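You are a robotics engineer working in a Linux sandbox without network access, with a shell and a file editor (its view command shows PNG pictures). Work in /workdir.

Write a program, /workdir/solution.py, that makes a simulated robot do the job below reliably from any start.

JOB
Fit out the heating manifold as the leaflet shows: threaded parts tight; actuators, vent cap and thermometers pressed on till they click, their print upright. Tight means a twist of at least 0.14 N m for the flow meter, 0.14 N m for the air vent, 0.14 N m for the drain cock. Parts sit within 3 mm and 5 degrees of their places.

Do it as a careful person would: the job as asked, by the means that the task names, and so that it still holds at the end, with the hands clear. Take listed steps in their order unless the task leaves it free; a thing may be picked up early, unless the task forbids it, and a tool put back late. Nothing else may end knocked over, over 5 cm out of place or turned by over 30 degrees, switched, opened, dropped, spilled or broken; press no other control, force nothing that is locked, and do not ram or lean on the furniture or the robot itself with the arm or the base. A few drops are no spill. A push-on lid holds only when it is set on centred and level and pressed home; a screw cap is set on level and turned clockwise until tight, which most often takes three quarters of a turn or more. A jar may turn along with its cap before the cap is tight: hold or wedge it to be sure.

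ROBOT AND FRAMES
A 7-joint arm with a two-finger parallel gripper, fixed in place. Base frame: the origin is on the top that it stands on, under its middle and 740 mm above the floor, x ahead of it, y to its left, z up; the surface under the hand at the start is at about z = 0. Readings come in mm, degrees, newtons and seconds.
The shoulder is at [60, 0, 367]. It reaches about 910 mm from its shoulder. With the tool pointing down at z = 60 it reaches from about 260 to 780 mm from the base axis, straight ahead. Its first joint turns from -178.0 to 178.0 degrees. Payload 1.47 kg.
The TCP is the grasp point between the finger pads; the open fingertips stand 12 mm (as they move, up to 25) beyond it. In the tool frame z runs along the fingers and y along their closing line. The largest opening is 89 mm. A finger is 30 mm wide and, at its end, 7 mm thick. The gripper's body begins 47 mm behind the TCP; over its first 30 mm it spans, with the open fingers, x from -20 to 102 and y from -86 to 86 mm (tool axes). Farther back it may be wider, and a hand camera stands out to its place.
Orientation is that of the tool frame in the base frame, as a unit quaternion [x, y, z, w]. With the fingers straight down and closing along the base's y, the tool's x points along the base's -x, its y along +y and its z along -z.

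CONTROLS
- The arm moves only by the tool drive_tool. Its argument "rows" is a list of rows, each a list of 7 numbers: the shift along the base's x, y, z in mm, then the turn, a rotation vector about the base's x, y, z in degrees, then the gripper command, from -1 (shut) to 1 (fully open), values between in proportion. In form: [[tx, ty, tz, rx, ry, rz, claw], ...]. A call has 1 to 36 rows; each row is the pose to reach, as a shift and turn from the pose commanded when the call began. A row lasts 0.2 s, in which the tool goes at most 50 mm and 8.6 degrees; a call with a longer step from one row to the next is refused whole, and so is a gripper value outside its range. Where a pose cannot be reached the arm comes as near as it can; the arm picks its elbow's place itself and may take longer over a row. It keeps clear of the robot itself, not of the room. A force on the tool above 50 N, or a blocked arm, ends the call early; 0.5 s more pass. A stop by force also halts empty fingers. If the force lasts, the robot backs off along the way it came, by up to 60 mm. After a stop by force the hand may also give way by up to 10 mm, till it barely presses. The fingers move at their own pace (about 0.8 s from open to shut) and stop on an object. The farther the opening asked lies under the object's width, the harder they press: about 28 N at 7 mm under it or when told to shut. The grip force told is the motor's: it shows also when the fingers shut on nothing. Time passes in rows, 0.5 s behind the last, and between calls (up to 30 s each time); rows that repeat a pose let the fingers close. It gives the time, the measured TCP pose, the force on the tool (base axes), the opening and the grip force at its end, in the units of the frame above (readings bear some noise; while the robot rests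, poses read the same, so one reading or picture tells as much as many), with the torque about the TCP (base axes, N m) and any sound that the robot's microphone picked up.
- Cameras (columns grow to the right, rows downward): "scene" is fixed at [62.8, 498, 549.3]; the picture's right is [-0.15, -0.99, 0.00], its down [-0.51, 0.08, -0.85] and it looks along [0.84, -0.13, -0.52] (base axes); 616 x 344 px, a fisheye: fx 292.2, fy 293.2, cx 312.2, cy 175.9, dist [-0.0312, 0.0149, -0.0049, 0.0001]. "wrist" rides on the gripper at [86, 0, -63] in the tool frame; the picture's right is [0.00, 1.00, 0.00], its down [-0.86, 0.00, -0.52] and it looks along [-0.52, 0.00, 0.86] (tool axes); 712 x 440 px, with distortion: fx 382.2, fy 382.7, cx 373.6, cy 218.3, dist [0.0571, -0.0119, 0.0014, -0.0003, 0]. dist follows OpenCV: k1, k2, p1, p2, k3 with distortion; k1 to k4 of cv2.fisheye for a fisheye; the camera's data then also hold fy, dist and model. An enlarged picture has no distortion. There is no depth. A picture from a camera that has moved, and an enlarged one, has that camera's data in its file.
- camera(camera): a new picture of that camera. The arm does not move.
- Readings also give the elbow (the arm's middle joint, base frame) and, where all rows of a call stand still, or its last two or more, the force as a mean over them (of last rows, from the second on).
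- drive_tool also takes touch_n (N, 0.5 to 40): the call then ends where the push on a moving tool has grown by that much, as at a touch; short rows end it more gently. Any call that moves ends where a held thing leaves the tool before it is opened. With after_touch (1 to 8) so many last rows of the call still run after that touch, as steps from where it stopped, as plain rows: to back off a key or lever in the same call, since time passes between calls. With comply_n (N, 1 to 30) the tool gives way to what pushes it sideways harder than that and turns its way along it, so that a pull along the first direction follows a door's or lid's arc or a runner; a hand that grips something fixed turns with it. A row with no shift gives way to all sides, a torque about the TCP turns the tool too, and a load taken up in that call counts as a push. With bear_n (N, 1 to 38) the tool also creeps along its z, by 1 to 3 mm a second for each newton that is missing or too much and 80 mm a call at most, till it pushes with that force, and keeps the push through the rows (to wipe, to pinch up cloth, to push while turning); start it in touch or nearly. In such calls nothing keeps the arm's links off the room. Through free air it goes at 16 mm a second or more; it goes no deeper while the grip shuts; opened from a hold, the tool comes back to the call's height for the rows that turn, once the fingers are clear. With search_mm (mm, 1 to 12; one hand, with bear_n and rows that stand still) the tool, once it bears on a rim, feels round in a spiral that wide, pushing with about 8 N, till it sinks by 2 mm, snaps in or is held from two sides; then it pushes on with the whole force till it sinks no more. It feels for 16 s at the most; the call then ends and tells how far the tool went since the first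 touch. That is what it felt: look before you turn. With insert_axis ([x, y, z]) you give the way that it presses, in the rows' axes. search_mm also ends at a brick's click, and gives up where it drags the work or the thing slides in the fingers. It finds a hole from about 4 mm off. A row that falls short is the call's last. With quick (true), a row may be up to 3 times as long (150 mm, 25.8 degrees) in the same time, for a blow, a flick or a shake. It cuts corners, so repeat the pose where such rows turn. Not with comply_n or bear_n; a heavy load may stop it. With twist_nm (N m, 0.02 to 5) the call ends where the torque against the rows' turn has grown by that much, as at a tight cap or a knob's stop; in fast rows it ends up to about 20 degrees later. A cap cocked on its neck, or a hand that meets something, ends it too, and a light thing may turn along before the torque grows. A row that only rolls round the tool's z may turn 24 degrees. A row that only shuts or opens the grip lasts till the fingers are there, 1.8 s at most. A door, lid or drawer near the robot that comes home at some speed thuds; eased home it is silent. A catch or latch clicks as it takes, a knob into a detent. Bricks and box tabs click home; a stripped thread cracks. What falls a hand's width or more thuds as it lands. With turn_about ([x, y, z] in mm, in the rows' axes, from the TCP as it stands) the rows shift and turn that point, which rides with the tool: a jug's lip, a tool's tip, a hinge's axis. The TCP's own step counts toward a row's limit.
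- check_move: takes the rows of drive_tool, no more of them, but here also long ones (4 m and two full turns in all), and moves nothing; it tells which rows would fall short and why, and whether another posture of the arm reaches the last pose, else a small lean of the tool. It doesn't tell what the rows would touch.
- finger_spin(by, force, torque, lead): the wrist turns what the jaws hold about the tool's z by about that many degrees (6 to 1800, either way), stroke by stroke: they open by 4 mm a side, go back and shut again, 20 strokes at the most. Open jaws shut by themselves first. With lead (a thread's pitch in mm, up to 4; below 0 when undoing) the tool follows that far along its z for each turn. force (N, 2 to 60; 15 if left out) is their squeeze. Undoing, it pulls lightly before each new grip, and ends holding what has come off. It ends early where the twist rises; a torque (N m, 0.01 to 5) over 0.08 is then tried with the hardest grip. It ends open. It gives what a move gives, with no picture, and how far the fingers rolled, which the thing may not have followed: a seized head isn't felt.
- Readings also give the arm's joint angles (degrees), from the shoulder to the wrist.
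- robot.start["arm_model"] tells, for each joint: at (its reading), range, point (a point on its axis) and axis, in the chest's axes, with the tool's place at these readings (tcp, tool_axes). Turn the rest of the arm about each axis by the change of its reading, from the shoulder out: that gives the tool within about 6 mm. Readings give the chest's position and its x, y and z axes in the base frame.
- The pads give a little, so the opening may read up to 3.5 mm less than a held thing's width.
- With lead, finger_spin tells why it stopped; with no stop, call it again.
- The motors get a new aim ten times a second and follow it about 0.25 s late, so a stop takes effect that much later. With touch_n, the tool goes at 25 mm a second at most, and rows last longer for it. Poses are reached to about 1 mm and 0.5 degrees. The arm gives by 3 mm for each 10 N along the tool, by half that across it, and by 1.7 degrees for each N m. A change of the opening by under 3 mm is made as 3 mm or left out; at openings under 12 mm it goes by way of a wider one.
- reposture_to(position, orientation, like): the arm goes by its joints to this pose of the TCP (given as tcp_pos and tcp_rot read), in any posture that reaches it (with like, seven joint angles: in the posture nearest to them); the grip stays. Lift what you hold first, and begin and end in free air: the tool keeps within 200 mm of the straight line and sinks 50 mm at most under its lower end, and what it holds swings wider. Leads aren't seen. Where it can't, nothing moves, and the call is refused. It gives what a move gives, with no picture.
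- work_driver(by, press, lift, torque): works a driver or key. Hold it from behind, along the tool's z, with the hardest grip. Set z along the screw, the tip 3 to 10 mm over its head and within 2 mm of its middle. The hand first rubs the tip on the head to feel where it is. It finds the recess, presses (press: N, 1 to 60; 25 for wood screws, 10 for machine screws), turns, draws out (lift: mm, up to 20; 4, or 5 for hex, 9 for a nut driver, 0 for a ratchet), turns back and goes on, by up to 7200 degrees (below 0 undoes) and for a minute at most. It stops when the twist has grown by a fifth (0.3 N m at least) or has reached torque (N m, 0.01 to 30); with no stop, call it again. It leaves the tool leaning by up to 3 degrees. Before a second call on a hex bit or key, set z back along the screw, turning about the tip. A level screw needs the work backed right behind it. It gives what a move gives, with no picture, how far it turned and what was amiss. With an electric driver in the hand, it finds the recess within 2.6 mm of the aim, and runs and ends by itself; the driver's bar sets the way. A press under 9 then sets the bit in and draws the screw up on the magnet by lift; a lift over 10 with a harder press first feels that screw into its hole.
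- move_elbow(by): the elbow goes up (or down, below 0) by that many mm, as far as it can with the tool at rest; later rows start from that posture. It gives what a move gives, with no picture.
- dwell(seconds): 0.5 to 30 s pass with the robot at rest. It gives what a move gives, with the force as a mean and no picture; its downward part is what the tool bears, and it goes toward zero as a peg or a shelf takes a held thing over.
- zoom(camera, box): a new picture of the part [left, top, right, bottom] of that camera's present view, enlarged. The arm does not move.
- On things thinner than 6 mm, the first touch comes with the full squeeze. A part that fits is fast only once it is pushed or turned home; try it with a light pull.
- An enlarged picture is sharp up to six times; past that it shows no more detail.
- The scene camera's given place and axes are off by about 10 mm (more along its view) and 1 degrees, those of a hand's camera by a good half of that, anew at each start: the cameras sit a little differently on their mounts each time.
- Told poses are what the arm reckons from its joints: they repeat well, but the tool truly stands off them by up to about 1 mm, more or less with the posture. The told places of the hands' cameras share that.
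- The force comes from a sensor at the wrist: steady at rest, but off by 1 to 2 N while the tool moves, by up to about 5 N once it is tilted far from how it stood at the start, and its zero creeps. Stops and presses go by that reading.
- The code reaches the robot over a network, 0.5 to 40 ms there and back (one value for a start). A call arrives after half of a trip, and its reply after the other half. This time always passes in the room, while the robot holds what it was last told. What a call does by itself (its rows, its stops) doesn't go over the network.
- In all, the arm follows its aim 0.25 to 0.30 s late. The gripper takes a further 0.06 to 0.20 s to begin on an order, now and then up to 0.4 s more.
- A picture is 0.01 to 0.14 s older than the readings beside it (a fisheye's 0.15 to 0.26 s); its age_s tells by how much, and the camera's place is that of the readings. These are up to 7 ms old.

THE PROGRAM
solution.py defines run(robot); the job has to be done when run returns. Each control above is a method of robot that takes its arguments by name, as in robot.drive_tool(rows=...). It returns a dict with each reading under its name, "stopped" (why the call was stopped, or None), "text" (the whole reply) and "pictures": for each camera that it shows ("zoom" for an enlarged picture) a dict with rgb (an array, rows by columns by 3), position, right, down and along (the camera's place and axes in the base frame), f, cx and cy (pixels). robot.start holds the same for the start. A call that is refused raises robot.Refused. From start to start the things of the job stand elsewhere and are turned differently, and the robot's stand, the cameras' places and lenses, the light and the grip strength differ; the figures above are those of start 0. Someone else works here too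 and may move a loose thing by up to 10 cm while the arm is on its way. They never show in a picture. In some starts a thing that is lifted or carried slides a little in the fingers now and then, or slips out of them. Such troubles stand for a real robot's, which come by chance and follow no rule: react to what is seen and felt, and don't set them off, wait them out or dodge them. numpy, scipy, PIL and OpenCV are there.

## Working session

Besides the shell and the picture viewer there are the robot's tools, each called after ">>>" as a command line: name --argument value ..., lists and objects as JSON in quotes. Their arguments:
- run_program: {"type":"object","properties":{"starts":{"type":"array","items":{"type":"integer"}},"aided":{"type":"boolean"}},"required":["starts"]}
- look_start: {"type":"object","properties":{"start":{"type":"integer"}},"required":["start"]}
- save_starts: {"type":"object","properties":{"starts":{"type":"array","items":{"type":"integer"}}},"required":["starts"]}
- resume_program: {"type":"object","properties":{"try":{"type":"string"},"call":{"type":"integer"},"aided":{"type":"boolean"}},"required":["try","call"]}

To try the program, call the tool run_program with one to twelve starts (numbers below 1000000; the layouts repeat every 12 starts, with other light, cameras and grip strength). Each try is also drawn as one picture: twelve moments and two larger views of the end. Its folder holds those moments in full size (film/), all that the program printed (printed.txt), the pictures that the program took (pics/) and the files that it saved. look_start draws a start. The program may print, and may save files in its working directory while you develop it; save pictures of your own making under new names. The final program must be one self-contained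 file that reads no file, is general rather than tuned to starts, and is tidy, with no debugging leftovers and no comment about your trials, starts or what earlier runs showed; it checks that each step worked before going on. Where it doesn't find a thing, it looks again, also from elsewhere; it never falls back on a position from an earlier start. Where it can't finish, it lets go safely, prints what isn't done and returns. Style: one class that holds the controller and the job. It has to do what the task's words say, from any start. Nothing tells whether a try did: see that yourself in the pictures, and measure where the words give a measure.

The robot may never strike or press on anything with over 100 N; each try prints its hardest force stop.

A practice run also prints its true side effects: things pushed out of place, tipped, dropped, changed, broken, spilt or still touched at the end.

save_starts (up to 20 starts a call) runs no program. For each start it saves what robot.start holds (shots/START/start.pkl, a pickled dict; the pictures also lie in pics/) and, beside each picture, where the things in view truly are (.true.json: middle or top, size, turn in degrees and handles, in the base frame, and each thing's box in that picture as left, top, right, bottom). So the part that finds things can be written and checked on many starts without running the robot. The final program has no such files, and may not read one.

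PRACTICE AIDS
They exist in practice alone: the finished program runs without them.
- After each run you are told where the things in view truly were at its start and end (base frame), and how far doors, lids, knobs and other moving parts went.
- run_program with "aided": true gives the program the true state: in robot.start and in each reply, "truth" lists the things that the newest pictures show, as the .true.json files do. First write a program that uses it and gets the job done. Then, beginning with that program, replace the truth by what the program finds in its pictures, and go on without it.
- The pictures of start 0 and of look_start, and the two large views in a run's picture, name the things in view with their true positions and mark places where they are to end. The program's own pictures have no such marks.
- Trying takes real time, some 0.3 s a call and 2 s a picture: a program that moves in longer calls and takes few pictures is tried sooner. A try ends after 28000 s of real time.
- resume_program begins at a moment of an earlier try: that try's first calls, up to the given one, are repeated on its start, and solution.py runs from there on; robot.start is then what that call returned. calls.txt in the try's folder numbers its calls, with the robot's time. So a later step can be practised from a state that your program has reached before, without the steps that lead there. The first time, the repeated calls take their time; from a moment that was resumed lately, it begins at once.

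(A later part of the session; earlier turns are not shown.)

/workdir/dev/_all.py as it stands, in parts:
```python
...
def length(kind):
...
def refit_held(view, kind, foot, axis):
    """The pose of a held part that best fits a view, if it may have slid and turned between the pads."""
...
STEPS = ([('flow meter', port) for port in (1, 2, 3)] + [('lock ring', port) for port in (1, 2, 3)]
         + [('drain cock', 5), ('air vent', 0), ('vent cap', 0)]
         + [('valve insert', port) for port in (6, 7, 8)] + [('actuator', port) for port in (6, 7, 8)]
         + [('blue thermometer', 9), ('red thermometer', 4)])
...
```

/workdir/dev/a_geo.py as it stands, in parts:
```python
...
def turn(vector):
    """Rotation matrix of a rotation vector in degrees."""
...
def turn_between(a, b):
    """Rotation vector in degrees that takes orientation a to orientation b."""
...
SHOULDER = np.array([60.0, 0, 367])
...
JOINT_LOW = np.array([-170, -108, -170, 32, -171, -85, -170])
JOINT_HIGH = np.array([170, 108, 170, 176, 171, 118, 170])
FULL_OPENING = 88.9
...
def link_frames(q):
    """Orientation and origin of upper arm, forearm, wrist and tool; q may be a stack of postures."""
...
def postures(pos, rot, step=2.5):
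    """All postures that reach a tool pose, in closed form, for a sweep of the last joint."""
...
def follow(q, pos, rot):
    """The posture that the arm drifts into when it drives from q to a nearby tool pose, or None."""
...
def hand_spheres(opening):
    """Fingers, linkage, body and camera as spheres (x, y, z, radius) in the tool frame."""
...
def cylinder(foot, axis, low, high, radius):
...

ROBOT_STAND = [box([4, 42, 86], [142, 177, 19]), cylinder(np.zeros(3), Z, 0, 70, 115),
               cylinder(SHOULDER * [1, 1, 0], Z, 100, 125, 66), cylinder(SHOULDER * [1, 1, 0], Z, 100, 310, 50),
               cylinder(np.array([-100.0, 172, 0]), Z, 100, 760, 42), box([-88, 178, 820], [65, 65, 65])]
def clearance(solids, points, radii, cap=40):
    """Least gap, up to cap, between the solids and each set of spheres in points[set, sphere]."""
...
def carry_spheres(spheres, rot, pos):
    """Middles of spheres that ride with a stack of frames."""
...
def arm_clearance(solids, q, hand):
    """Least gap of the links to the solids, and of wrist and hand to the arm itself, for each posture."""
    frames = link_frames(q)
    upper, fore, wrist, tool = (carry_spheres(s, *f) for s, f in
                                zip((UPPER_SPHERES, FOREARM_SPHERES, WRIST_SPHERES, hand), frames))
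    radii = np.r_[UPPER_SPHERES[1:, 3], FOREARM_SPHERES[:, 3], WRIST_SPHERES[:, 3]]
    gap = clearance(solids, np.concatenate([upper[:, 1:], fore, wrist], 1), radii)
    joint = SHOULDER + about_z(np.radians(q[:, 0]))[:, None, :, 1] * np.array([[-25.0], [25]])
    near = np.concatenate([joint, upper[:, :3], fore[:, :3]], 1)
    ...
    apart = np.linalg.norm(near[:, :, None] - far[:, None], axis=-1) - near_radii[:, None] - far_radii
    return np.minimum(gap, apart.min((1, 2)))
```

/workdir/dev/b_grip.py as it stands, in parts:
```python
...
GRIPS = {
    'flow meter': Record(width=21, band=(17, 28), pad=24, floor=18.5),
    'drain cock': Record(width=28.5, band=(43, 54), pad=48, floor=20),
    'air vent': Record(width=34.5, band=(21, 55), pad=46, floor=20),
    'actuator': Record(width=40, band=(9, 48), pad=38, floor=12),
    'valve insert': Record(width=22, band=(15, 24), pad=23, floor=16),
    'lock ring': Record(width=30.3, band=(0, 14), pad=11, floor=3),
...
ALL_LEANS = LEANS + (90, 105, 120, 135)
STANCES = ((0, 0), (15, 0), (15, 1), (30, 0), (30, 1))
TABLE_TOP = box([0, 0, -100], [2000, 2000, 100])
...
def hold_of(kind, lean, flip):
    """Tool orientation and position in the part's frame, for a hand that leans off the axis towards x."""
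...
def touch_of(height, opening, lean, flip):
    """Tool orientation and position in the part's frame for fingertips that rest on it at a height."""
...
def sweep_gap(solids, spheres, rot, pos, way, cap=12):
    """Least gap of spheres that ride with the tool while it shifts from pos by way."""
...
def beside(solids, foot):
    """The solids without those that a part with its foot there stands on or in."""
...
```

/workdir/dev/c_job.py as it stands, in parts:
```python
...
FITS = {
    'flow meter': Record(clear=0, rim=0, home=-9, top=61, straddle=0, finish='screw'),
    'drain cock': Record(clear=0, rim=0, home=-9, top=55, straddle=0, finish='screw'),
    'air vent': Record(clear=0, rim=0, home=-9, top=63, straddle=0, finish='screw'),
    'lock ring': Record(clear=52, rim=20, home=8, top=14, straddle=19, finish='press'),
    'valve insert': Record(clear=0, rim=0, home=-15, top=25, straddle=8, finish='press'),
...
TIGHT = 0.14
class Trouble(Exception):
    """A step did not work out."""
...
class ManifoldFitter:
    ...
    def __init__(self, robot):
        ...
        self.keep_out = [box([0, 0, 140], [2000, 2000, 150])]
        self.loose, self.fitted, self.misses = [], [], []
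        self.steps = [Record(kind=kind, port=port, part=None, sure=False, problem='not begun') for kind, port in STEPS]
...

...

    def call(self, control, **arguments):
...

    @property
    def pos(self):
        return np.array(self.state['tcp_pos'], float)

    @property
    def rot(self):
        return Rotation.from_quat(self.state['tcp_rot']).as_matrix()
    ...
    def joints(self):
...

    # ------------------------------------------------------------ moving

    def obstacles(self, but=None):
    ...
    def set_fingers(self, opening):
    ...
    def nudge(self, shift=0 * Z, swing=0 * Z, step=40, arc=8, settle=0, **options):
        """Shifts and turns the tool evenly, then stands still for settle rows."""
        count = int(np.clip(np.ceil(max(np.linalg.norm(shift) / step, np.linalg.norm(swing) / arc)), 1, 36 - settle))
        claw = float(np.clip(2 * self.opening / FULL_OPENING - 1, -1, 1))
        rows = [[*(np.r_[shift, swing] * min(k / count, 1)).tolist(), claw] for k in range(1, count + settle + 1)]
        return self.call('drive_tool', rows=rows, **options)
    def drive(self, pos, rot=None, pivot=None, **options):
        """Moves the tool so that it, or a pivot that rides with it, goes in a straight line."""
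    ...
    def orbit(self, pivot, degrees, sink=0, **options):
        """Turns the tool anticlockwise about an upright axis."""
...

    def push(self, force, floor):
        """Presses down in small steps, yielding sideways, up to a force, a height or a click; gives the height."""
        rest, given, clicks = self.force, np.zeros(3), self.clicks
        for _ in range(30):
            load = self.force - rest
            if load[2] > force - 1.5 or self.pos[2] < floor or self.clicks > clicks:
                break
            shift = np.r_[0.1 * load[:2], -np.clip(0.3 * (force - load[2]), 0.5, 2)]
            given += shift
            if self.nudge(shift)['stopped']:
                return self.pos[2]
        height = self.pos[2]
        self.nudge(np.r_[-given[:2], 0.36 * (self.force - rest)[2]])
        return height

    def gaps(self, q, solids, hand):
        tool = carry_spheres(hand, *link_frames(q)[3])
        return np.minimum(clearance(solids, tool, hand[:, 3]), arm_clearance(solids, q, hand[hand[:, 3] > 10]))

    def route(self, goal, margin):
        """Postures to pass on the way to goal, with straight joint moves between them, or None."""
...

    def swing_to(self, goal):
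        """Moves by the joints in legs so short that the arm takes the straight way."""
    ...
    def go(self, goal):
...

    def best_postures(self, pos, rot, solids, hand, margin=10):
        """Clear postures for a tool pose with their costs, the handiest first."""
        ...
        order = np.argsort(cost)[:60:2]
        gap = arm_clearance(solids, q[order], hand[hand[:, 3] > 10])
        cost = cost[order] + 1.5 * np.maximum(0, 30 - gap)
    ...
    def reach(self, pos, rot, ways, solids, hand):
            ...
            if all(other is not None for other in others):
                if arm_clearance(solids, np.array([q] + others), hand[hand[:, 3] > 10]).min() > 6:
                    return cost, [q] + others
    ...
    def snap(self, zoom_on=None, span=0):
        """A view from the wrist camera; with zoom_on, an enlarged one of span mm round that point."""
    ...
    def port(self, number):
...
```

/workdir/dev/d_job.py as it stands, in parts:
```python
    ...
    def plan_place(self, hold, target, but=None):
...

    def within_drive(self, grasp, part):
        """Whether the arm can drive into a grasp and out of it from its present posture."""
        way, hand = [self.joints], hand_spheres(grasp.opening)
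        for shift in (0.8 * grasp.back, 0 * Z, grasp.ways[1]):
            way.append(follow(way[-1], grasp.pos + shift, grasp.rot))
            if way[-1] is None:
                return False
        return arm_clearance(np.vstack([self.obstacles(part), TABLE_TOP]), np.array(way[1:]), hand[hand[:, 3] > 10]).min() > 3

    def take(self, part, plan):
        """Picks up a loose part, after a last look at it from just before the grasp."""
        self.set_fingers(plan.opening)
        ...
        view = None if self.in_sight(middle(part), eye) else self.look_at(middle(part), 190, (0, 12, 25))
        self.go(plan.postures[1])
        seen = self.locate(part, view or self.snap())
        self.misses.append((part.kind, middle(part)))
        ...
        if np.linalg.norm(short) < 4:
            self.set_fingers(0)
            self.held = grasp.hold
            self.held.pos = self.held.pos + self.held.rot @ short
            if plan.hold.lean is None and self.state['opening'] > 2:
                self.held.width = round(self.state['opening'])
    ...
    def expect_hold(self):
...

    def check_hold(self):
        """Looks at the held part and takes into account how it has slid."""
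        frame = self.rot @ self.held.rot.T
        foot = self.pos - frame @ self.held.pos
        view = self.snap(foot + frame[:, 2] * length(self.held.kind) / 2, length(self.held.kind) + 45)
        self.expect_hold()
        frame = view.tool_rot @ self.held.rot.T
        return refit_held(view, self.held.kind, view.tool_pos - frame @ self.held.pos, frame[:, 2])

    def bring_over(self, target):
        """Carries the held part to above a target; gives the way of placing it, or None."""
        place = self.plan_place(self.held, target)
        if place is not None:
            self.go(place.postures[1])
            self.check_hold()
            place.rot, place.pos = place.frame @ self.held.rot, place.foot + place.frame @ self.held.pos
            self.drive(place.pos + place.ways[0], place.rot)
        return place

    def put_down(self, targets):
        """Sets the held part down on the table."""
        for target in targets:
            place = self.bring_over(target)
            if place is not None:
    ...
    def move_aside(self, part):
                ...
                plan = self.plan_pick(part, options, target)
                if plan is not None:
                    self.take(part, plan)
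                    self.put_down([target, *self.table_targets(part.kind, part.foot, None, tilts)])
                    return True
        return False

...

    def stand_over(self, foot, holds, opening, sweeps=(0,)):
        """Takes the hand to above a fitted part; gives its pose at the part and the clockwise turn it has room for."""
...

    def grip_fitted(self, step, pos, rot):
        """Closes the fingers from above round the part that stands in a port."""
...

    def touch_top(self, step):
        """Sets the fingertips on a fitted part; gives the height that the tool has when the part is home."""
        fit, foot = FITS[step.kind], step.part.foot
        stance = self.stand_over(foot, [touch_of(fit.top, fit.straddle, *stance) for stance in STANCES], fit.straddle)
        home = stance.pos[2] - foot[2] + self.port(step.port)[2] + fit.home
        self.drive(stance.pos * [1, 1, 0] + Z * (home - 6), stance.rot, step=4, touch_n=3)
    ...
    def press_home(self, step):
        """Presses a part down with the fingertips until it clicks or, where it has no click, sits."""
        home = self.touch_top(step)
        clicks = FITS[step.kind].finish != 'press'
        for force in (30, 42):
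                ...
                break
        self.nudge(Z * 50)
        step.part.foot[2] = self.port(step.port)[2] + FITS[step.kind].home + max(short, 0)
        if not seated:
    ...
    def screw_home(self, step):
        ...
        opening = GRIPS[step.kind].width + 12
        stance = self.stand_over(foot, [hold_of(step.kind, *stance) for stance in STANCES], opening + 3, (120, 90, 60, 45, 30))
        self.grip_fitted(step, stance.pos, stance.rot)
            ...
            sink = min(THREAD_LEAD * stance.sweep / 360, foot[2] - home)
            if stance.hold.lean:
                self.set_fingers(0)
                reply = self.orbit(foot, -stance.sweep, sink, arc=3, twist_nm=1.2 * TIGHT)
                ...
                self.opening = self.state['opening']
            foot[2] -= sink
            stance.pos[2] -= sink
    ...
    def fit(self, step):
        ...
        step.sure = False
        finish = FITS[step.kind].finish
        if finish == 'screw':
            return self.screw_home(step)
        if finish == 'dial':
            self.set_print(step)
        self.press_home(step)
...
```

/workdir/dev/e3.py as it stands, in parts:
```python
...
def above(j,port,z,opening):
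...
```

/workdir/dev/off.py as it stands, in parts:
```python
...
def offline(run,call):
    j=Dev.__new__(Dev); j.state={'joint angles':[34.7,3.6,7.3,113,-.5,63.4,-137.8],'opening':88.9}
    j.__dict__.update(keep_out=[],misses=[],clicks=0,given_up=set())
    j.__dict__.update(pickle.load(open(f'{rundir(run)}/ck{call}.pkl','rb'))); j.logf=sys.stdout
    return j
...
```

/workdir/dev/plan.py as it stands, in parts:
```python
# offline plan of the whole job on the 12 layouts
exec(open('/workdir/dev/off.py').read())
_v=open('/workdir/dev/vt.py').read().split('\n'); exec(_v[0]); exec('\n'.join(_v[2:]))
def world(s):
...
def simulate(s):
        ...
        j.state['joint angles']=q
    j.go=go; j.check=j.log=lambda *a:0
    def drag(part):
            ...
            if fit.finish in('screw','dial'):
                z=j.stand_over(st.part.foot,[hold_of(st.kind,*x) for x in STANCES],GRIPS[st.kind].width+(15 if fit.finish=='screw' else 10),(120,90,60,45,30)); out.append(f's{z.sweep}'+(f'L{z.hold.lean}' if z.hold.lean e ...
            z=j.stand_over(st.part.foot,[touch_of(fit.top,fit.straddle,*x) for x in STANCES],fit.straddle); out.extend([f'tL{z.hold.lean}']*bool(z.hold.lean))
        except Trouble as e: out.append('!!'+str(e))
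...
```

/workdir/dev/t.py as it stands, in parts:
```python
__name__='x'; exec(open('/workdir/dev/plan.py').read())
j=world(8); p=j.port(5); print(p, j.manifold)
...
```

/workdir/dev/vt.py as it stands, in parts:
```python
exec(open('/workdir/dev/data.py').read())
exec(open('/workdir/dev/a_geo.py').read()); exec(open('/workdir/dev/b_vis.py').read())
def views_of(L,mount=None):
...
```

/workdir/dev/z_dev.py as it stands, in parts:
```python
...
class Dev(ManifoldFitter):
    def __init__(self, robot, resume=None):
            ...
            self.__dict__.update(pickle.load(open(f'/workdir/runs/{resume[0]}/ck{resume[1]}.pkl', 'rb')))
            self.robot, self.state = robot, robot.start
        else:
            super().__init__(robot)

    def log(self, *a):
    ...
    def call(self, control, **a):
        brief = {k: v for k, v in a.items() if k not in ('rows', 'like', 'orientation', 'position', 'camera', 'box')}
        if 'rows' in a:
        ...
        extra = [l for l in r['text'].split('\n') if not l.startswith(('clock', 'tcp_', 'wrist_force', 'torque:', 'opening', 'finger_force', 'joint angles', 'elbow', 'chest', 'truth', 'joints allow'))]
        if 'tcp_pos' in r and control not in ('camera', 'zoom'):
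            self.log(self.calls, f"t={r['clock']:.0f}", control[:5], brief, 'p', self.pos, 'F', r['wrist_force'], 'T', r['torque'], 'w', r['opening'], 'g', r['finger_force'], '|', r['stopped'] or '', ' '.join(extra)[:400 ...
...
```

```bash
cd /workdir
grep -A9 "twist at the wrist rose" runs/029_start0/log.txt | sed "s/'turn_about': \[[^]]*\], //; s/.*'last'/last/" | cut -c1-200 | head -44
```

```text
97 t=263 finge {'by': 120, 'lead': 1.5, 'torque': 0.196, 'force': 15} p [391.2 -52.2 103.1] F [0.1, 0.4, 0.0] T [-0.06, 0.02, 0.02] w 31.6 g 0.0 | the twist at the wrist rose to the torque asked for m
last: [0.1, 0.5, 0.5, -0.2, 0.2, 112.9, -0.3]} p [391.4 -53.3 103.5] F [0.1, 0.4, -0.1] T [-0.06, 0.02, 0.0] w 31.6 g 0.1 |  
last: [0.0, 0.0, 0.0, 0.0, 0.0, 0.0, -1.0]} p [391.6 -52.8 103.6] F [1.1, 2.6, -0.1] T [-0.04, -0.01, 0.03] w 20.4 g 27.2 |  mean force: [0.61, 1.83, 0.05]
last: [-0.0, -0.0, -0.0, -0.0, -0.0, -1.0, -1.0]} p [391.6 -52.7 103.6] F [0.3, 0.1, 0.0] T [0.09, -0.05, 0.21] w 20.4 g 27.7 |  
last: [-0.0, -0.0, -0.0, 0.0, 0.0, 0.5, -1.0]} p [391.6 -52.7 103.6] F [0.0, 0.3, 0.1] T [-0.03, -0.01, 0.03] w 20.4 g 28.3 |  
last: [0.0, 0.0, 0.0, 0.0, 0.0, 0.0, -0.3]} p [391.6 -52.7 103.6] F [-0.1, 0.4, -0.1] T [-0.06, -0.01, 0.0] w 32.4 g 0.0 |  mean force: [-0.01, 0.35, 0.02]
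last: [0.0, 0.0, 50.0, 0.0, 0.0, 0.0, -0.3]} p [392.1 -52.8 153.8] F [0.2, 0.5, 0.1] T [-0.08, 0.04, 0.01] w 32.4 g 0.0 |  
last: [0.0, 0.0, 0.0, 0.0, 0.0, 0.0, -1.0]} p [392.  -52.7 153.6] F [0.0, 0.4, 0.0] T [-0.05, 0.01, 0.0] w 0.0 g 22.8 |  mean force: [0.12, 0.46, 0.05]
105 t=274 repos {} p [391.6 -52.7 190.7] F [0.1, 0.4, -0.1] T [-0.05, 0.02, 0.0] w 0.0 g 22.4 |  
last: [0.2, 0.1, -52.3, -0.1, 0.1, 0.3, -1.0]} p [392.  -52.5 144.6] F [-0.6, 0.7, 1.1] T [-0.07, 0.04, -0.01] w 0.0 g 22.4 | stopped in row 14: the force on the tool changed by as much as was asked; 
--
151 t=425 finge {'by': 120, 'lead': 1.5, 'torque': 0.196, 'force': 15} p [433.9 -10.  103.5] F [0.3, 0.4, 0.6] T [-0.06, 0.06, -0.01] w 31.6 g 0.0 | the twist at the wrist rose to the torque asked for
last: [-0.1, -0.0, 0.1, -0.1, 0.3, 114.3, -0.3]} p [433.9  -9.7 104. ] F [0.4, 0.4, 0.4] T [-0.07, 0.07, -0.01] w 31.6 g 0.1 |  
last: [0.0, 0.0, 0.0, 0.0, 0.0, 0.0, -1.0]} p [433.9  -9.9 103.1] F [0.1, -0.5, 0.7] T [-0.07, 0.07, 0.0] w 20.8 g 27.7 |  mean force: [0.27, -0.13, 0.64]
last: [-0.0, -0.0, -0.0, -0.0, -0.0, -1.0, -1.0]} p [433.9  -9.9 103.1] F [1.2, -0.2, 0.5] T [-0.07, 0.08, 0.22] w 20.8 g 28.2 |  
last: [-0.0, -0.0, -0.0, 0.0, 0.0, 0.5, -1.0]} p [433.8  -9.9 103.1] F [1.0, 0.4, 0.5] T [-0.05, 0.06, 0.03] w 20.8 g 27.7 |  
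last: [0.0, 0.0, 0.0, 0.0, 0.0, 0.0, -0.3]} p [434.3  -9.9 103.4] F [0.3, 0.5, 0.7] T [-0.08, 0.05, 0.0] w 33.6 g 0.0 |  mean force: [0.56, 0.46, -0.23]
last: [0.0, 0.0, 50.0, 0.0, 0.0, 0.0, -0.3]} p [434.   -9.7 153.4] F [0.6, 0.5, 0.3] T [-0.07, 0.1, 0.0] w 33.6 g 0.0 |  
last: [0.0, 0.0, 0.0, 0.0, 0.0, 0.0, -1.0]} p [434.1  -9.8 153.5] F [0.5, 0.5, 0.6] T [-0.08, 0.08, 0.0] w 0.0 g 22.8 |  mean force: [0.49, 0.49, 0.53]
159 t=437 repos {} p [434.4 -10.2 190.9] F [0.6, 0.3, 0.6] T [-0.06, 0.08, 0.0] w 0.0 g 22.6 |  
last: [-0.3, 0.2, -52.5, -0.0, -0.1, 0.1, -1.0]} p [433.6 -10.  144.6] F [0.1, 0.5, 1.7] T [-0.09, 0.07, 0.0] w 0.0 g 21.8 | stopped in row 14: the force on the tool changed by as much as was asked; t
--
224 t=612 finge {'by': 120, 'lead': 1.5, 'torque': 0.196, 'force': 15} p [476.1  32.4 103.2] F [0.0, 0.0, 0.9] T [0.0, 0.02, 0.01] w 31.6 g 0.0 | the twist at the wrist rose to the torque asked for me
last: [-0.2, 0.0, 0.4, -0.2, 0.1, 117.2, -0.3]} p [476.2  32.8 103.3] F [0.1, 0.0, 0.7] T [0.0, 0.02, 0.01] w 31.6 g 0.0 |  
last: [0.0, 0.0, 0.0, 0.0, 0.0, 0.0, -1.0]} p [476.5  32.6 103.4] F [0.2, -0.2, 0.7] T [-0.01, 0.02, 0.01] w 20.8 g 27.8 |  mean force: [0.26, -0.25, 0.68]
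last: [-0.0, -0.0, -0.0, -0.0, -0.0, -1.0, -1.0]} p [476.5  32.6 103.4] F [0.1, -0.5, 0.8] T [-0.01, 0.01, 0.26] w 20.8 g 27.8 |  
last: [-0.0, -0.0, -0.0, 0.0, 0.0, 0.5, -1.0]} p [476.5  32.6 103.4] F [0.1, -0.1, 0.8] T [0.01, 0.01, 0.04] w 20.8 g 27.8 |  
last: [0.0, 0.0, 0.0, 0.0, 0.0, 0.0, -0.3]} p [476.5  32.6 103.3] F [0.0, 0.0, 0.7] T [0.0, 0.0, 0.01] w 32.9 g 0.2 |  mean force: [0.01, 0.03, 0.71]
last: [0.0, 0.0, 50.0, 0.0, 0.0, 0.0, -0.3]} p [476.4  32.7 153.4] F [0.0, 0.1, 0.5] T [-0.02, 0.0, -0.01] w 32.9 g 0.1 |  
last: [0.0, 0.0, 0.0, 0.0, 0.0, 0.0, -1.0]} p [476.7  32.6 153.6] F [0.0, 0.0, 0.5] T [0.0, 0.01, -0.01] w 0.0 g 22.5 |  mean force: [-0.02, -0.01, 0.53]
232 t=624 repos {} p [476.4  32.6 190.9] F [-0.2, -0.1, 0.7] T [0.01, 0.0, 0.0] w 0.0 g 22.9 |  
last: [-0.0, 0.0, -52.5, 0.1, -0.1, 0.3, -1.0]} p [476.   32.9 144.6] F [-0.5, 0.0, 1.5] T [-0.01, 0.04, 0.0] w 0.0 g 22.7 | stopped in row 14: the force on the tool changed by as much as was asked; t
--
375 t=906 finge {'by': 120, 'lead': 1.5, 'torque': 0.196, 'force': 15} p [281.8 -26.7 124.8] F [0.0, 0.3, 0.2] T [-0.04, 0.02, 0.0] w 42.4 g 0.1 | the twist at the wrist rose to the torque asked for m
last: [-0.1, -1.1, -0.4, -0.2, -0.2, 6.6, -0.0]} p [281.3 -27.7 124.8] F [0.3, 0.3, 0.4] T [-0.05, 0.07, -0.01] w 42.8 g 0.1 |  
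last: [0.0, 0.0, 0.0, 0.0, 0.0, 0.0, -1.0]} p [281.1 -27.1 124.7] F [-0.6, 3.2, 1.0] T [0.01, 0.09, 0.01] w 28.8 g 27.2 |  mean force: [-0.43, 2.54, 1.0]
last: [-0.0, -0.0, -0.0, -0.0, -0.0, -1.0, -1.0]} p [280.9 -27.1 124.6] F [0.8, 4.1, 0.2] T [0.1, 0.11, 0.19] w 28.8 g 27.8 |  
last: [-0.0, -0.0, -0.0, 0.0, 0.0, 0.5, -1.0]} p [281.  -27.  124.5] F [0.5, 0.4, 0.2] T [0.11, 0.09, 0.0] w 28.8 g 28.4 |  
last: [0.0, 0.0, 0.0, 0.0, 0.0, 0.0, -0.1]} p [280.9 -28.  124.6] F [0.4, 0.2, 0.4] T [-0.02, 0.08, 0.01] w 40.8 g 0.0 |  mean force: [0.4, 0.62, 0.31]
last: [0.0, 0.0, 50.0, 0.0, 0.0, 0.0, -0.1]} p [281.4 -28.1 174.7] F [0.3, 0.2, 0.1] T [-0.03, 0.07, 0.0] w 40.8 g 0.0 |  
last: [0.0, 0.0, 0.0, 0.0, 0.0, 0.0, -1.0]} p [281.4 -28.1 174.5] F [0.3, 0.2, 0.1] T [-0.03, 0.06, 0.0] w 0.0 g 18.5 |  mean force: [0.24, 0.3, 0.09]
383 t=915 repos {} p [281.2 -27.3 184. ] F [0.3, 0.5, 0.2] T [-0.07, 0.06, 0.01] w 0.0 g 18.4 |  
last: [0.2, -0.2, -51.6, -0.1, 0.2, -0.0, -1.0]} p [281.7 -27.3 138.7] F [0.3, 0.4, 0.2] T [-0.06, 0.08, 0.0] w 0.0 g 18.3 | stopped in row 13: the force on the tool changed by as much as was asked; t
--
```

```bash
cd /workdir && python3 - <<'P'
def sub(f,a,b,n=1):
    s=open(f).read(); assert s.count(a)>=1,(f,a); assert n==0 or s.count(a)==n,(f,a,s.count(a)); open(f,'w').write(s.replace(a,b))
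def cut(f,a,b,new):
    s=open(f).read(); i=s.index(a); j=s.index(b,i); open(f,'w').write(s[:i]+new+s[j:])
A,G,C,D='dev/a_geo.py','dev/b_grip.py','dev/c_job.py','dev/d_job.py'
sub(A,"JOINT_HIGH = np.array([170, 108, 170, 176, 171, 118, 170])","JOINT_HIGH = np.array([170, 108, 170, 178, 171, 118, 170])")
sub(A,"cylinder(SHOULDER * [1, 1, 0], Z, 100, 125, 66), cylinder(SHOULDER * [1, 1, 0], Z, 100, 310, 50),","cylinder(SHOULDER * [1, 1, 0], Z, 100, 138, 84), cylinder(SHOULDER * [1, 1, 0], Z, 100, 310, 68),")
sub(A,"ROBOT_STAND = [","# The column is taken as wide as the berth that the arm's controller gives it.\nROBOT_STAND = [")
sub(A,"    return np.minimum(gap, apart.min((1, 2)))","    folded = 4 * (159 - q[:, 3]) + 2.5 * np.maximum(0, 70 - np.abs(q[:, 4]))\n    return np.minimum(np.minimum(gap, folded), apart.min((1, 2)))")
sub(A,"    frames = link_frames(q)\n    upper, fore, wrist, tool","    frames, hand = link_frames(q), hand[hand[:, 3] > 10]\n    upper, fore, wrist, tool")
sub(C,"self.loose, self.fitted, self.misses = [], [], []","self.loose, self.fitted, self.misses, self.barred = [], [], [], []")
sub(C,"""    def gaps(self, q, solids, hand):
        tool = carry_spheres(hand, *link_frames(q)[3])
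        return np.minimum(clearance(solids, tool, hand[:, 3]), arm_clearance(solids, q, hand[hand[:, 3] > 10]))
""","""    def can_drive(self, poses):
        \"\"\"Whether the arm would follow tool poses from where it stands; if not, its posture is avoided from now on.\"\"\"
        rows = [[*(pos - self.pos).tolist(), *turn_between(self.rot, rot).tolist(), self.claw] for pos, rot in poses]
        short = 'would fall short' in self.call('check_move', rows=rows)
        self.barred += [self.joints] * short
        return not short

    def arm_gaps(self, q, solids, hand):
        \"\"\"How much room the arm has in each posture; next to one that has failed, it has none.\"\"\"
        return np.min([arm_clearance(solids, q, hand)] + [3 * np.abs(q - barred).max(1) - 20 for barred in self.barred], 0)

    def gaps(self, q, solids, hand):
        tool = carry_spheres(hand, *link_frames(q)[3])
        return np.minimum(clearance(solids, tool, hand[:, 3]), self.arm_gaps(q, solids, hand))
""")
sub(C,"""        claw = float(np.clip(2 * self.opening / FULL_OPENING - 1, -1, 1))
        rows = [[*(np.r_[shift, swing] * min(k / count, 1)).tolist(), claw]""","""        rows = [[*(np.r_[shift, swing] * min(k / count, 1)).tolist(), self.claw]""")
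sub(C,"""    # ------------------------------------------------------------ moving
""","""    @property
    def claw(self):
        return float(np.clip(2 * self.opening / FULL_OPENING - 1, -1, 1))

    # ------------------------------------------------------------ moving
""")
cut(C,"    def push(self","    def can_drive","""    def push(self, force, floor):
        \"\"\"Presses down in small steps, yielding sideways, up to a force, a height or a click; gives the height.\"\"\"
        rest, given, clicks = self.force, np.zeros(3), self.clicks
        for _ in range(60):
            load = self.force - rest
            if load[2] > force - 1.5 or self.pos[2] < floor or self.clicks > clicks:
                break
            shift = np.r_[0.1 * load[:2], -np.clip(0.3 * (min(force, 24) - load[2]), 0.7, 2)]
            given += shift
            if self.nudge(shift)['stopped']:
                return self.pos[2]
        height, load = self.pos[2], self.force - rest
        self.nudge(0.15 * load + 0.2 * (load @ self.rot[:, 2]) * self.rot[:, 2])
        return height

""")
sub(C,"rest, given, clicks = self.force, np.zeros(3), self.clicks","rest, clicks = self.force, self.clicks")
sub(C,"""            shift = np.r_[0.1 * load[:2], -np.clip(0.3 * (min(force, 24) - load[2]), 0.7, 2)]
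            given += shift
            if self.nudge(shift)['stopped']:""","""            if self.nudge(np.r_[0.1 * load[:2], -np.clip(0.3 * (min(force, 24) - load[2]), 0.7, 2)])['stopped']:""")
sub(C,"""        height, load = self.pos[2], self.force - rest
        self.nudge(0.15 * load + 0.2 * (load @ self.rot[:, 2]) * self.rot[:, 2])
""","""        height = self.pos[2]
        self.nudge(-given * [1, 1, 0] + 0.36 * Z * (self.force - rest)[2])
""")
sub(C,"rest, clicks = self.force, self.clicks","rest, given, clicks = self.force, np.zeros(3), self.clicks")
sub(C,"""            if self.nudge(np.r_[0.1 * load[:2], -np.clip(0.3 * (min(force, 24) - load[2]), 0.7, 2)])['stopped']:""","""            shift = np.r_[0.1 * load[:2], -np.clip(0.3 * (min(force, 24) - load[2]), 0.7, 2)]
            given += shift
            if self.nudge(shift)['stopped']:""")
cut(C,"    def swing_to(self","    def best_postures","""    def swing_to(self, goal, halvings=5):
        \"\"\"Moves by the joints in legs so short that the arm takes the straight way; tells whether it got there.\"\"\"
        start = self.joints
        path = link_frames(np.linspace(start, goal, 9))[3][1]
        if (np.linalg.norm(path - np.linspace(path[0], path[-1], 9), axis=1).max() < 90
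                and path[:, 2].min() > path[[0, -1], 2].min() - 25):
            rot, pos = link_frames(goal)[3]
            try:
                reply = self.call('reposture_to', position=pos.tolist(), like=goal.tolist(),
                                  orientation=Rotation.from_matrix(rot).as_quat().tolist())
                if reply['stopped']:
                    raise Trouble('a move was stopped: ' + reply['stopped'])
                return True
            except self.robot.Refused:
                if np.abs(goal - start).max() < 15 or not halvings:
                    self.barred.append(goal)
                    return False
        return bool(halvings) and self.swing_to((start + goal) / 2, halvings - 1) and self.swing_to(goal, halvings - 1)

    def travel(self, goal):
        \"\"\"Goes to a posture without touching anything; tells whether it got there.\"\"\"
        for _ in range(3):
            way = self.route(goal, 22) or self.route(goal, 9)
            if way is None:
                break
            if all(self.swing_to(q) for q in way):
                return True
        self.barred.append(goal)
        return False

""")
sub(C,"gap = arm_clearance(solids, q[order], hand[hand[:, 3] > 10])","gap = self.arm_gaps(q[order], solids, hand)")
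sub(C,"if arm_clearance(solids, np.array([q] + others), hand[hand[:, 3] > 10]).min() > 6:","if self.arm_gaps(np.array([q] + others), solids, hand).min() > 6:")
cut(D,"    def within_drive","    def take(","""    def within_drive(self, grasp, part):
        \"\"\"Whether the arm can drive into a grasp and out of it from its present posture.\"\"\"
        way, poses = [self.joints], [(grasp.pos + shift, grasp.rot) for shift in (0.8 * grasp.back, 0 * Z, grasp.ways[1])]
        for pose in poses:
            way.append(follow(way[-1], *pose))
            if way[-1] is None:
                return False
        solids = np.vstack([self.obstacles(part), TABLE_TOP])
        return arm_clearance(solids, np.array(way[1:]), hand_spheres(grasp.opening)).min() > 3 and self.can_drive(poses)

""")
sub(D,"        self.go(plan.postures[1])\n        seen =","        if not self.travel(plan.postures[1]):\n            raise Trouble(f'there is no free way to the {part.kind}')\n        seen =")
cut(D,"    def check_hold","    def put_down","""    def check_hold(self):
        \"\"\"Looks at the held part and takes into account how it has slid.\"\"\"
        frame = self.rot @ self.held.rot.T
        foot = self.pos - frame @ self.held.pos
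        view = self.snap(foot + frame[:, 2] * length(self.held.kind) / 2, length(self.held.kind) + 45)
        frame = view.tool_rot @ self.held.rot.T
        return refit_held(view, self.held.kind, view.tool_pos - frame @ self.held.pos, frame[:, 2])

    def bring_over(self, target):
        \"\"\"Carries the held part to above a target; gives the way of placing it, or None.\"\"\"
        for _ in range(5):
            place = self.plan_place(self.held, target)
            if place is None:
                break
            arrived = self.travel(place.postures[1])
            self.expect_hold()
            if arrived and self.can_drive([(place.pos + shift, place.rot) for shift in (-4 * Z, place.ways[1])]):
                self.check_hold()
                self.drive(place.pos + place.ways[0], place.rot)
                return place
        return None

""")
sub(D,"""        if plan is not None:
            self.set_fingers(0)
            self.go(plan.postures[1])
            self.drive""","""        if plan is not None:
            self.set_fingers(0)
            if not self.travel(plan.postures[1]):
                raise Trouble(f'there is no free way to the {part.kind}')
            self.drive""")
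cut(D,"    def stand_over","    def grip_fitted","""    def stances(self, foot, holds, opening, sweeps):
        \"\"\"Poses of the hand at a fitted part, each with the clockwise turn that it has room for, the best first.\"\"\"
        solids, hand = beside(self.obstacles(), foot), hand_spheres(opening)
        for hold in holds:
            poses = {yaw: (foot + turn(Z * yaw) @ hold.pos, turn(Z * yaw) @ hold.rot) for yaw in range(0, 360, 15)}
            gaps = {yaw: sweep_gap(solids, hand, rot, pos, Z * 45) for yaw, (pos, rot) in poses.items()}
            for sweep in sweeps:
                found = []
                for yaw, (pos, rot) in poses.items():
                    passed = [(yaw - by) % 360 for by in range(0, sweep + 1, 15)]
                    gap = min(gaps[way] for way in passed)
                    for cost, q in self.best_postures(pos, rot, solids, hand)[:3] if gap > 2.5 else ():
                        way = [follow(q, *poses[other]) if hold.lean else q + 15 * k * np.eye(7)[6] for k, other in enumerate(passed)]
                        way.append(follow(q, pos + Z * 45, rot))
                        if (all(stop is not None for stop in way) and (hold.lean or not sweep or way[-2][6] < 145)
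                                and self.arm_gaps(np.array(way), solids, hand).min() > 8):
                            found.append(Record(cost=cost + 5 * max(0, 10 - gap), above=way[-1], pos=pos, rot=rot, sweep=sweep,
                                                hold=hold, poses=[poses[other] for other in passed]))
                yield from sorted(found, key=lambda stance: stance.cost)[:3]

    def stand_over(self, foot, holds, opening, sweeps=(0,), sink=0):
        \"\"\"Takes the hand to above a fitted part and gives the stance that it can take there.\"\"\"
        self.set_fingers(opening)
        for stance in self.stances(foot, holds, opening, sweeps):
            if (self.arm_gaps(stance.above[None], self.obstacles(), self.hand())[0] > 0 and self.travel(stance.above)
                    and self.can_drive([(pos - Z * sink, rot) for pos, rot in stance.poses])):
                return stance
        raise Trouble('there is no room for the hand')

""")
sub(D,"""    def touch_top(self, step):
        \"\"\"Sets the fingertips on a fitted part; gives the height that the tool has when the part is home.\"\"\"
        fit, foot = FITS[step.kind], step.part.foot
        stance = self.stand_over(foot, [touch_of(fit.top, fit.straddle, *stance) for stance in STANCES], fit.straddle)
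""","""    def touch_top(self, step, leans=UPRIGHT_FIRST):
        \"\"\"Sets the fingertips on a fitted part; gives the height that the tool has when the part is home.\"\"\"
        fit, foot = FITS[step.kind], step.part.foot
        sink = foot[2] - self.port(step.port)[2] - fit.home + 8
        stance = self.stand_over(foot, [touch_of(fit.top, fit.straddle, *lean) for lean in leans], fit.straddle, sink=sink)
""")
cut(D,"        home = self.touch_top(step)\n        clicks","        self.nudge(Z * 50)\n        step.part.foot","""        finish = FITS[step.kind].finish
        home = self.touch_top(step, SLANTED_FIRST if finish == 'dial' else UPRIGHT_FIRST)
        short = self.push(40, home - 4) - home
        seated = short < 1.5 and (self.clicks > step.clicks or finish == 'press')
""")
sub(D,"[hold_of(step.kind, *stance) for stance in STANCES]","[hold_of(step.kind, *lean) for lean in UPRIGHT_FIRST]",2)
sub(D,"opening + 3, (120, 90, 60, 45, 30))","opening + 3, (120, 90, 60, 45, 30), 4)")
cut(D,"            if stance.hold.lean:\n","            foot[2] -= sink","""            self.set_fingers(0)
            reply = self.orbit(foot, -stance.sweep, sink, arc=4, twist_nm=1.2 * TIGHT)
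            self.set_fingers(opening)
""")
sub(G,"STANCES = ((0, 0), (15, 0), (15, 1), (30, 0), (30, 1))","UPRIGHT_FIRST = [(0, 0)] + [(lean, flip) for lean in (15, 30, 45) for flip in (0, 1)]\n# A slanted hand follows a part that snaps in with less of a blow than an upright one.\nSLANTED_FIRST = sorted(UPRIGHT_FIRST, key=lambda item: -item[0])")
sub('dev/z_dev.py',"            self.robot, self.state = robot, robot.start","            self.robot, self.state = robot, robot.start\n            self.__dict__.setdefault('barred', [])\n            self.room = ROBOT_STAND + self.room[len(ROBOT_STAND):]")
sub('dev/z_dev.py',"        if 'tcp_pos' in r and control not in","        if control == 'check_move' and 'would fall short' in r:\n            self.log(self.calls, 'SHORT', self.joints, r['text'])\n        if control == 'reposture_to':\n            brief = self.joints.round().astype(int)\n        if 'tcp_pos' in r and control not in")
sub('dev/z_dev.py',"if k not in ('rows', 'like',","if k not in ('rows', 'like', 'turn_about',")
sub('dev/off.py',"misses=[],","misses=[],barred=[],")
sub('dev/off.py',"j.logf=sys.stdout","j.logf=sys.stdout; j.room=ROBOT_STAND+j.room[len(ROBOT_STAND):]")
sub('dev/plan.py',"j.go=go;","j.travel=lambda q: go(q) or True; j.can_drive=lambda p: True;")
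sub('dev/plan.py',"for x in STANCES],GRIPS","for x in UPRIGHT_FIRST],GRIPS")
sub('dev/plan.py',"for x in STANCES],fit.straddle)","for x in (SLANTED_FIRST if fit.finish=='dial' else UPRIGHT_FIRST)],fit.straddle)")
P
grep -n "self.go(" dev/*.py | grep -v _all; ./m e5; export OMP_NUM_THREADS=1; (python3 dev/plan.py 8 3 2 1 > /tmp/p1.txt 2>&1 & python3 dev/plan.py 6 7 10 4 > /tmp/p2.txt 2>&1; wait); cat /tmp/p1.txt /tmp/p2.txt
```

```text
8 55s None/None:41,246 ASIDE(valve insert,0) | mete 65/0:21,166 s120 | mete 75/0:48,210 s120 | mete 105/0:72,162 ASIDE(flow meter,96) 65/0:21,120 s120 | ring 0/0:0,105 | ring 0/0:0,107 | ring 0/0:0,160 | cock 45/0:11,189 r9 NOROUTE !!there is no room for the hand | vent 75/1:11,194 s120 | cap 15/0:22,205 | inse 0/0:10,212 ASIDE(valve insert,0) 0/0:10,144 ASIDE(valve insert,0) 0/0:10,150 ASIDE(valve insert,0) 0/0:10,104 ASIDE(valve insert,0) 0/0:10,97 ASIDE(valve insert,0) 0/0:10,139 ASIDE(valve insert,0) !!the hand cannot get at the valve insert tL30 | inse 0/0:10,161 ASIDE(valve insert,0) 0/0:10,90 ASIDE(valve insert,0) 0/0:10,139 ASIDE(valve insert,0) 0/0:10,104 ASIDE(valve insert,0) 0/0:10,97 ASIDE(valve insert,0) 0/0:10,139 ASIDE(valve insert,0) !!the hand cannot get at the valve insert tL15 | inse 0/0:10,142 | actu 30/0:47,255 tL15 | actu 45/1:59,303 tL15 | actu 105/0:25,125 ASIDE(actuator,90) 45/0:23,204 | ther 0/0:0,115 s90 tL45 | ther 15/0:32,91 s120 tL45
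3 26s None/None:21,153 ASIDE(flow meter,96) | mete 55/0:21,179 s120 | mete 75/1:20,229 s120 | mete 105/1:20,180 ASIDE(flow meter,96) 75/1:20,215 s120 | ring 0/0:0,93 | ring 0/0:0,109 | ring 0/0:0,117 | cock 75/1:11,186 s90L15 tL15 | vent 90/1:41,260 ASIDE(air vent,88) 65/1:10,173 s120 | cap 0/0:8,128 | inse 65/1:20,281 tL15 | inse 65/1:21,304 tL15 | inse 0/0:10,116 | actu 55/1:8,163 tL15 | actu 45/0:23,174 | actu 65/0:21,265 | ther 0/0:0,108 s90 tL45 | ther 0/0:0,97 s120 tL45
2 29s | mete 65/1:21,157 s120 | mete 55/0:27,191 s120 | mete 105/0:20,97 ASIDE(flow meter,96) 55/0:21,147 s120 | ring 0/0:0,93 | ring 0/0:0,80 | ring 0/0:0,85 | cock 55/0:11,166 s120L15 tL15 | vent 65/0:24,200 s120 | cap 0/0:8,125 | inse 0/0:10,168 | inse 0/0:10,173 | inse 65/1:38,303 | actu 0/0:0,190 | actu 65/0:10,217 | actu 105/0:26,122 ASIDE(actuator,90) 55/0:8,129 | ther 0/0:0,95 s90 tL45 | ther 0/0:0,109 s120 tL45
1 33s None/None:26,136 ASIDE(air vent,88) | mete 65/0:21,147 s120 | mete 65/0:21,187 s120 | mete 75/1:20,185 s120 | ring 0/0:0,113 | ring 0/0:0,116 | ring 0/0:0,139 | cock 45/0:11,128 s60L15 | vent 45/0:7,181 s120 | cap 0/0:27,118 | inse 65/1:20,293 tL15 | inse 65/1:20,274 tL15 | inse 0/0:43,230 | actu 45/0:7,230 tL15 | actu 65/0:10,161 tL15 | actu 135/1:44,247 ASIDE(actuator,90) 75/0:20,205 | ther 0/0:0,195 s90 tL45 | ther 0/0:0,112 s120 tL45
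6 27s | mete 55/1:21,155 s120 | mete 65/0:21,190 s120 | mete 105/1:20,187 ASIDE(flow meter,96) 55/0:21,183 s120 | ring 0/0:0,80 | ring 0/0:0,132 | ring 0/0:0,108 | cock 65/0:27,136 s60L15 tL15 | vent 55/0:8,163 s120 | cap 0/0:8,114 | inse 65/1:20,296 tL15 | inse 0/0:10,166 | inse 0/0:10,175 | actu 45/0:7,180 tL15 | actu 55/0:56,193 | actu 75/0:20,199 | ther 0/0:0,186 s90 tL45 | ther 0/0:0,104 s120 tL45
7 25s | mete 55/0:21,147 s120 | mete 45/0:21,163 s120 | mete 65/0:30,178 s120 | ring 0/0:0,106 | ring 15/0:57,115 | ring 0/0:0,112 | cock 45/0:11,131 s90L15 tL15 | vent 90/0:41,186 ASIDE(air vent,88) 65/0:10,94 s120 | cap 0/0:8,103 | inse 65/1:22,297 tL15 | inse 65/1:26,291 tL15 | inse 65/1:20,277 | actu 45/0:30,182 tL15 | actu 45/0:59,201 | actu 65/0:20,278 | ther 0/0:0,117 s90 tL45 | ther 0/0:0,85 s120 tL45
10 30s DRAG(valve insert) | mete 55/0:21,151 s120 | mete 45/0:21,153 s120 | mete 90/0:17,147 ASIDE(flow meter,96) 45/0:21,157 s120 | ring 0/0:0,92 | ring 0/0:0,97 | ring 0/0:0,92 | cock 65/0:10,141 s90L15 tL15 | vent 65/0:10,178 s120 | cap 0/0:8,106 | inse 65/1:22,284 tL15 | inse 65/1:22,304 tL15 | inse 0/0:10,121 | actu 45/0:23,174 tL15 | actu 45/0:23,145 | actu 65/0:68,279 | ther 0/0:0,110 s90 tL45 | ther 0/0:0,85 s120 tL45
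4 31s | mete 45/0:21,145 s120 | mete 55/0:21,154 s120 | mete 45/0:21,192 s120 | ring 0/0:0,88 | ring 0/0:0,104 | ring 0/0:28,98 | cock 75/1:42,213 s120L15 tL15 | vent 65/0:10,144 s120 | cap 15/1:22,178 | inse 0/0:10,189 | inse 0/0:10,178 | inse 0/0:10,162 | actu 55/0:8,152 | actu 0/0:0,171 | actu 45/0:23,172 | ther 0/0:0,94 s90 tL45 | ther 15/0:24,91 s120 tL45
```

```bash
cd /workdir && sed -i "s/'valve insert': Record(width=22, band=(15, 24), pad=23, floor=16)/'valve insert': Record(width=22, band=(15, 24), pad=23, floor=8)/" dev/b_grip.py && cat > /tmp/t.py <<'P'
__name__='x'
exec(open('/workdir/dev/plan.py').read())
j=world(8); j.loose=[]
for k,p in STEPS[:6]: j.fitted.append(Record(kind=k,foot=j.port(p)+Z*FITS[k].home,axis=Z))
foot=j.port(5)-Z*3.5; print(foot)
for opening in (43.5,36):
  solids,hand=beside(j.obstacles(),foot),hand_spheres(opening)
  for lean,flip in [(0,0)]+[(l,f) for l in (15,30,45,60,75) for f in (0,1)]:
    hold=hold_of('drain cock',lean,flip); row=[]
    for yaw in range(-90,91,15):
        pos,rot=foot+turn(Z*yaw)@hold.pos,turn(Z*yaw)@hold.rot
        g=[sweep_gap(s,hand,rot,pos,Z*45) for s in (solids[:2],solids[2:4],solids[4:])]
        bp=j.best_postures(pos,rot,solids,hand)
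        row.append(f'{min(g):3.0f}{"pcm"[np.argmin(g)]}{"*" if bp else " "}')
    print(opening,f'{lean:2}',flip,' '.join(row))
P
export OMP_NUM_THREADS=1; python3 /tmp/t.py
```

```text
[168.24  30.18  64.5 ]
43.5  0 0 -26c  -29c  -27c  -17c   -6c  -15c  -21c  -24c  -22c  -15c   -7c  -16c  -26c 
43.5 15 0 -33c  -28c  -17c  -10c   -6c    1c    6c    5p    4p    2c   -5c   -9c  -16c 
43.5 15 1 -33c  -28c  -17c  -10c  -14c  -29c  -41c  -46c  -42c  -30c  -15c   -9c  -16c 
43.5 30 0 -33c  -21c   -9c*  -9c*  -4c*   1c*   8c*   8p*   2m*   2c*  -4c*  -8c*  -9c*
43.5 30 1 -33c  -21c   -9c*  -9c*  -4c*  -9c* -13c* -14c* -13c*  -9c*  -4c*  -8c*  -9c*
43.5 45 0 -30c* -12c*  -9c*  -7c*  -2c*   2c*   9c*   5m* -17m*  -8m*  -4m*  -7c*  -9c*
43.5 45 1 -30c* -12c*  -9c*  -7c*  -2c*   2c*   9c*  10p*   6p*   2p*  -3p*  -7c*  -9c*
43.5 60 0 -25c* -12c*  -8c*  -5c*  -1c*  -1m*  -5m*  -5m* -29m* -13m*  -9m*  -7m* -18m*
43.5 60 1 -25c* -12c*  -8c*  -5c*  -1c*   4c*  11c*   2m* -15m*  -5m*  -5p*  -5p*  -8c*
43.5 75 0 -27c* -14c*  -7c*  -3c*  -3m* -31m* -28m  -32m* -35m* -32m  -16m  -17m* -37m*
43.5 75 1 -27c* -14c*  -7c*  -3c*   2c*   5m*  -1m   -9m* -29m* -11m   -9m   -7p*  -7p*
36  0 0 -23c  -26c  -24c  -15c   -6c  -15c  -21c  -24c  -22c  -15c   -7c  -14c  -23c 
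36 15 0 -29c  -24c  -14c   -7c   -4c    2c    6c    4p    3p    2p   -3c   -6c  -13c 
36 15 1 -29c  -24c  -14c   -7c  -14c  -29c  -41c  -46c  -42c  -30c  -15c   -6c  -13c 
36 30 0 -30c  -18c   -6c*  -6c*  -3c*   2c*   8c*   8p*   2m*   3c*  -2c*  -6c*  -6c*
36 30 1 -30c  -18c   -6c*  -6c*  -3c*  -9c* -13c* -14c* -13c*  -9c*  -3c*  -6c*  -6c*
36 45 0 -27c*  -9c*  -5c*  -5c*  -1c*   3c*   9c*   5m* -17m*  -8m*  -4m*  -4c*  -5c*
36 45 1 -27c*  -9c*  -5c*  -5c*  -1c*   3c*   9c*  10p*   7p*   3p*  -0p*  -4c*  -5c*
36 60 0 -22c*  -9c*  -5c*  -3c*   1c*  -1m*  -5m*  -5m* -29m* -13m*  -9m*  -7m* -18m*
36 60 1 -22c*  -9c*  -5c*  -3c*   1c*   5c*  10c*   2m* -15m*  -5m*  -2p*  -6p*  -6p*
36 75 0 -25c* -12c*  -4p*  -1c*  -3m* -31m* -28m  -32m* -35m* -32m  -16m  -17m* -37m*
36 75 1 -25c* -12c*  -4p*  -1c*   3c*   8c*  -0m   -9m* -29m* -11m   -9m   -7p*  -7p*
```

```bash
cd /workdir && cat > /tmp/t.py <<'P'
__name__='x'
exec(open('/workdir/dev/plan.py').read())
j=world(8); j.loose=[]
for k,p in STEPS[:6]: j.fitted.append(Record(kind=k,foot=j.port(p)+Z*FITS[k].home,axis=Z))
foot=j.port(5)-Z*3.5; print(foot)
opening=43.5
solids,hand=beside(j.obstacles(),foot),hand_spheres(opening)
for lean,flip,y0 in ((30,0,30),(45,1,30),(45,1,45)):
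    hold=hold_of('drain cock',lean,flip)
    P=[(foot+turn(Z*yaw)@hold.pos,turn(Z*yaw)@hold.rot) for yaw in (y0,y0-15,y0-30)]
    for c,q in j.best_postures(*P[0],solids,hand)[:3]:
        W=[follow(q,*p) for p in P]+[follow(q,P[0][0]+Z*45,P[0][1])]
        print(lean,flip,y0,round(c),[None if w is None else (w.round().astype(int).tolist(),round(j.arm_gaps(w[None],solids,hand)[0])) for w in W])
print([(s.hold.lean,s.hold.flip,s.sweep) for s in j.stances(foot,[hold_of('drain cock',*l) for l in UPRIGHT_FIRST],43.5,(120,90,60,45,30))])
P
export OMP_NUM_THREADS=1; python3 /tmp/t.py
```

```text
[168.24  30.18  64.5 ]
30 0 30 56 [([18, -16, 5, 173, -3, 53, -5], 40), ([14, -15, 1, 172, 1, 53, 0], 40), ([10, -16, -2, 173, 4, 53, 5], 40), ([19, -28, 5, 171, -2, 67, -6], 40)]
30 0 30 60 [([10, -16, 14, 173, 0, 53, -7], 40), ([6, -16, 11, 172, 4, 53, -3], 40), ([2, -16, 7, 173, 8, 53, 2], 40), ([12, -29, 13, 171, 2, 67, -10], 40)]
30 0 30 67 [([3, -17, 23, 173, 4, 53, -10], 40), ([-1, -16, 19, 172, 7, 53, -5], 40), ([-5, -16, 16, 173, 11, 54, 0], 40), ([5, -30, 21, 171, 6, 67, -13], 40)]
45 1 30 111 [([-66, 39, 80, 157, -39, 77, -150], 40), ([-75, 39, 80, 157, -36, 75, -147], 40), ([-85, 39, 80, 158, -33, 72, -144], 40), ([-78, 40, 97, 157, -33, 85, -152], 40)]
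45 1 30 112 [([-64, 32, 80, 158, -34, 73, -155], 40), ([-73, 32, 79, 158, -30, 71, -152], 40), ([-83, 31, 79, 159, -26, 68, -150], 40), ([-80, 33, 99, 158, -29, 82, -157], 40)]
45 1 30 113 [([-63, 29, 79, 158, -32, 71, -158], 40), ([-72, 28, 79, 158, -28, 69, -155], 40), ([-81, 28, 79, 159, -23, 66, -153], 40), ([-81, 30, 101, 158, -27, 80, -159], 40)]
45 1 45 119 [([-58, 36, 81, 158, -41, 77, -155], 40), ([-65, 37, 80, 157, -38, 75, -152], 40), ([-74, 36, 79, 157, -34, 73, -149], 40), ([-72, 38, 99, 158, -35, 86, -157], 40)]
45 1 45 120 [([-57, 33, 81, 159, -39, 75, -158], 40), ([-64, 33, 80, 158, -35, 73, -155], 40), ([-73, 32, 79, 158, -31, 71, -152], 40), ([-73, 34, 100, 159, -33, 84, -159], 40)]
45 1 45 121 [([-56, 29, 81, 159, -36, 73, -160], 40), ([-63, 29, 79, 158, -32, 71, -157], 40), ([-72, 29, 79, 158, -28, 69, -155], 40), ([-74, 31, 102, 159, -31, 83, -162], 40)]
[(45, 1, 30), (45, 1, 30), (45, 1, 30)]
```

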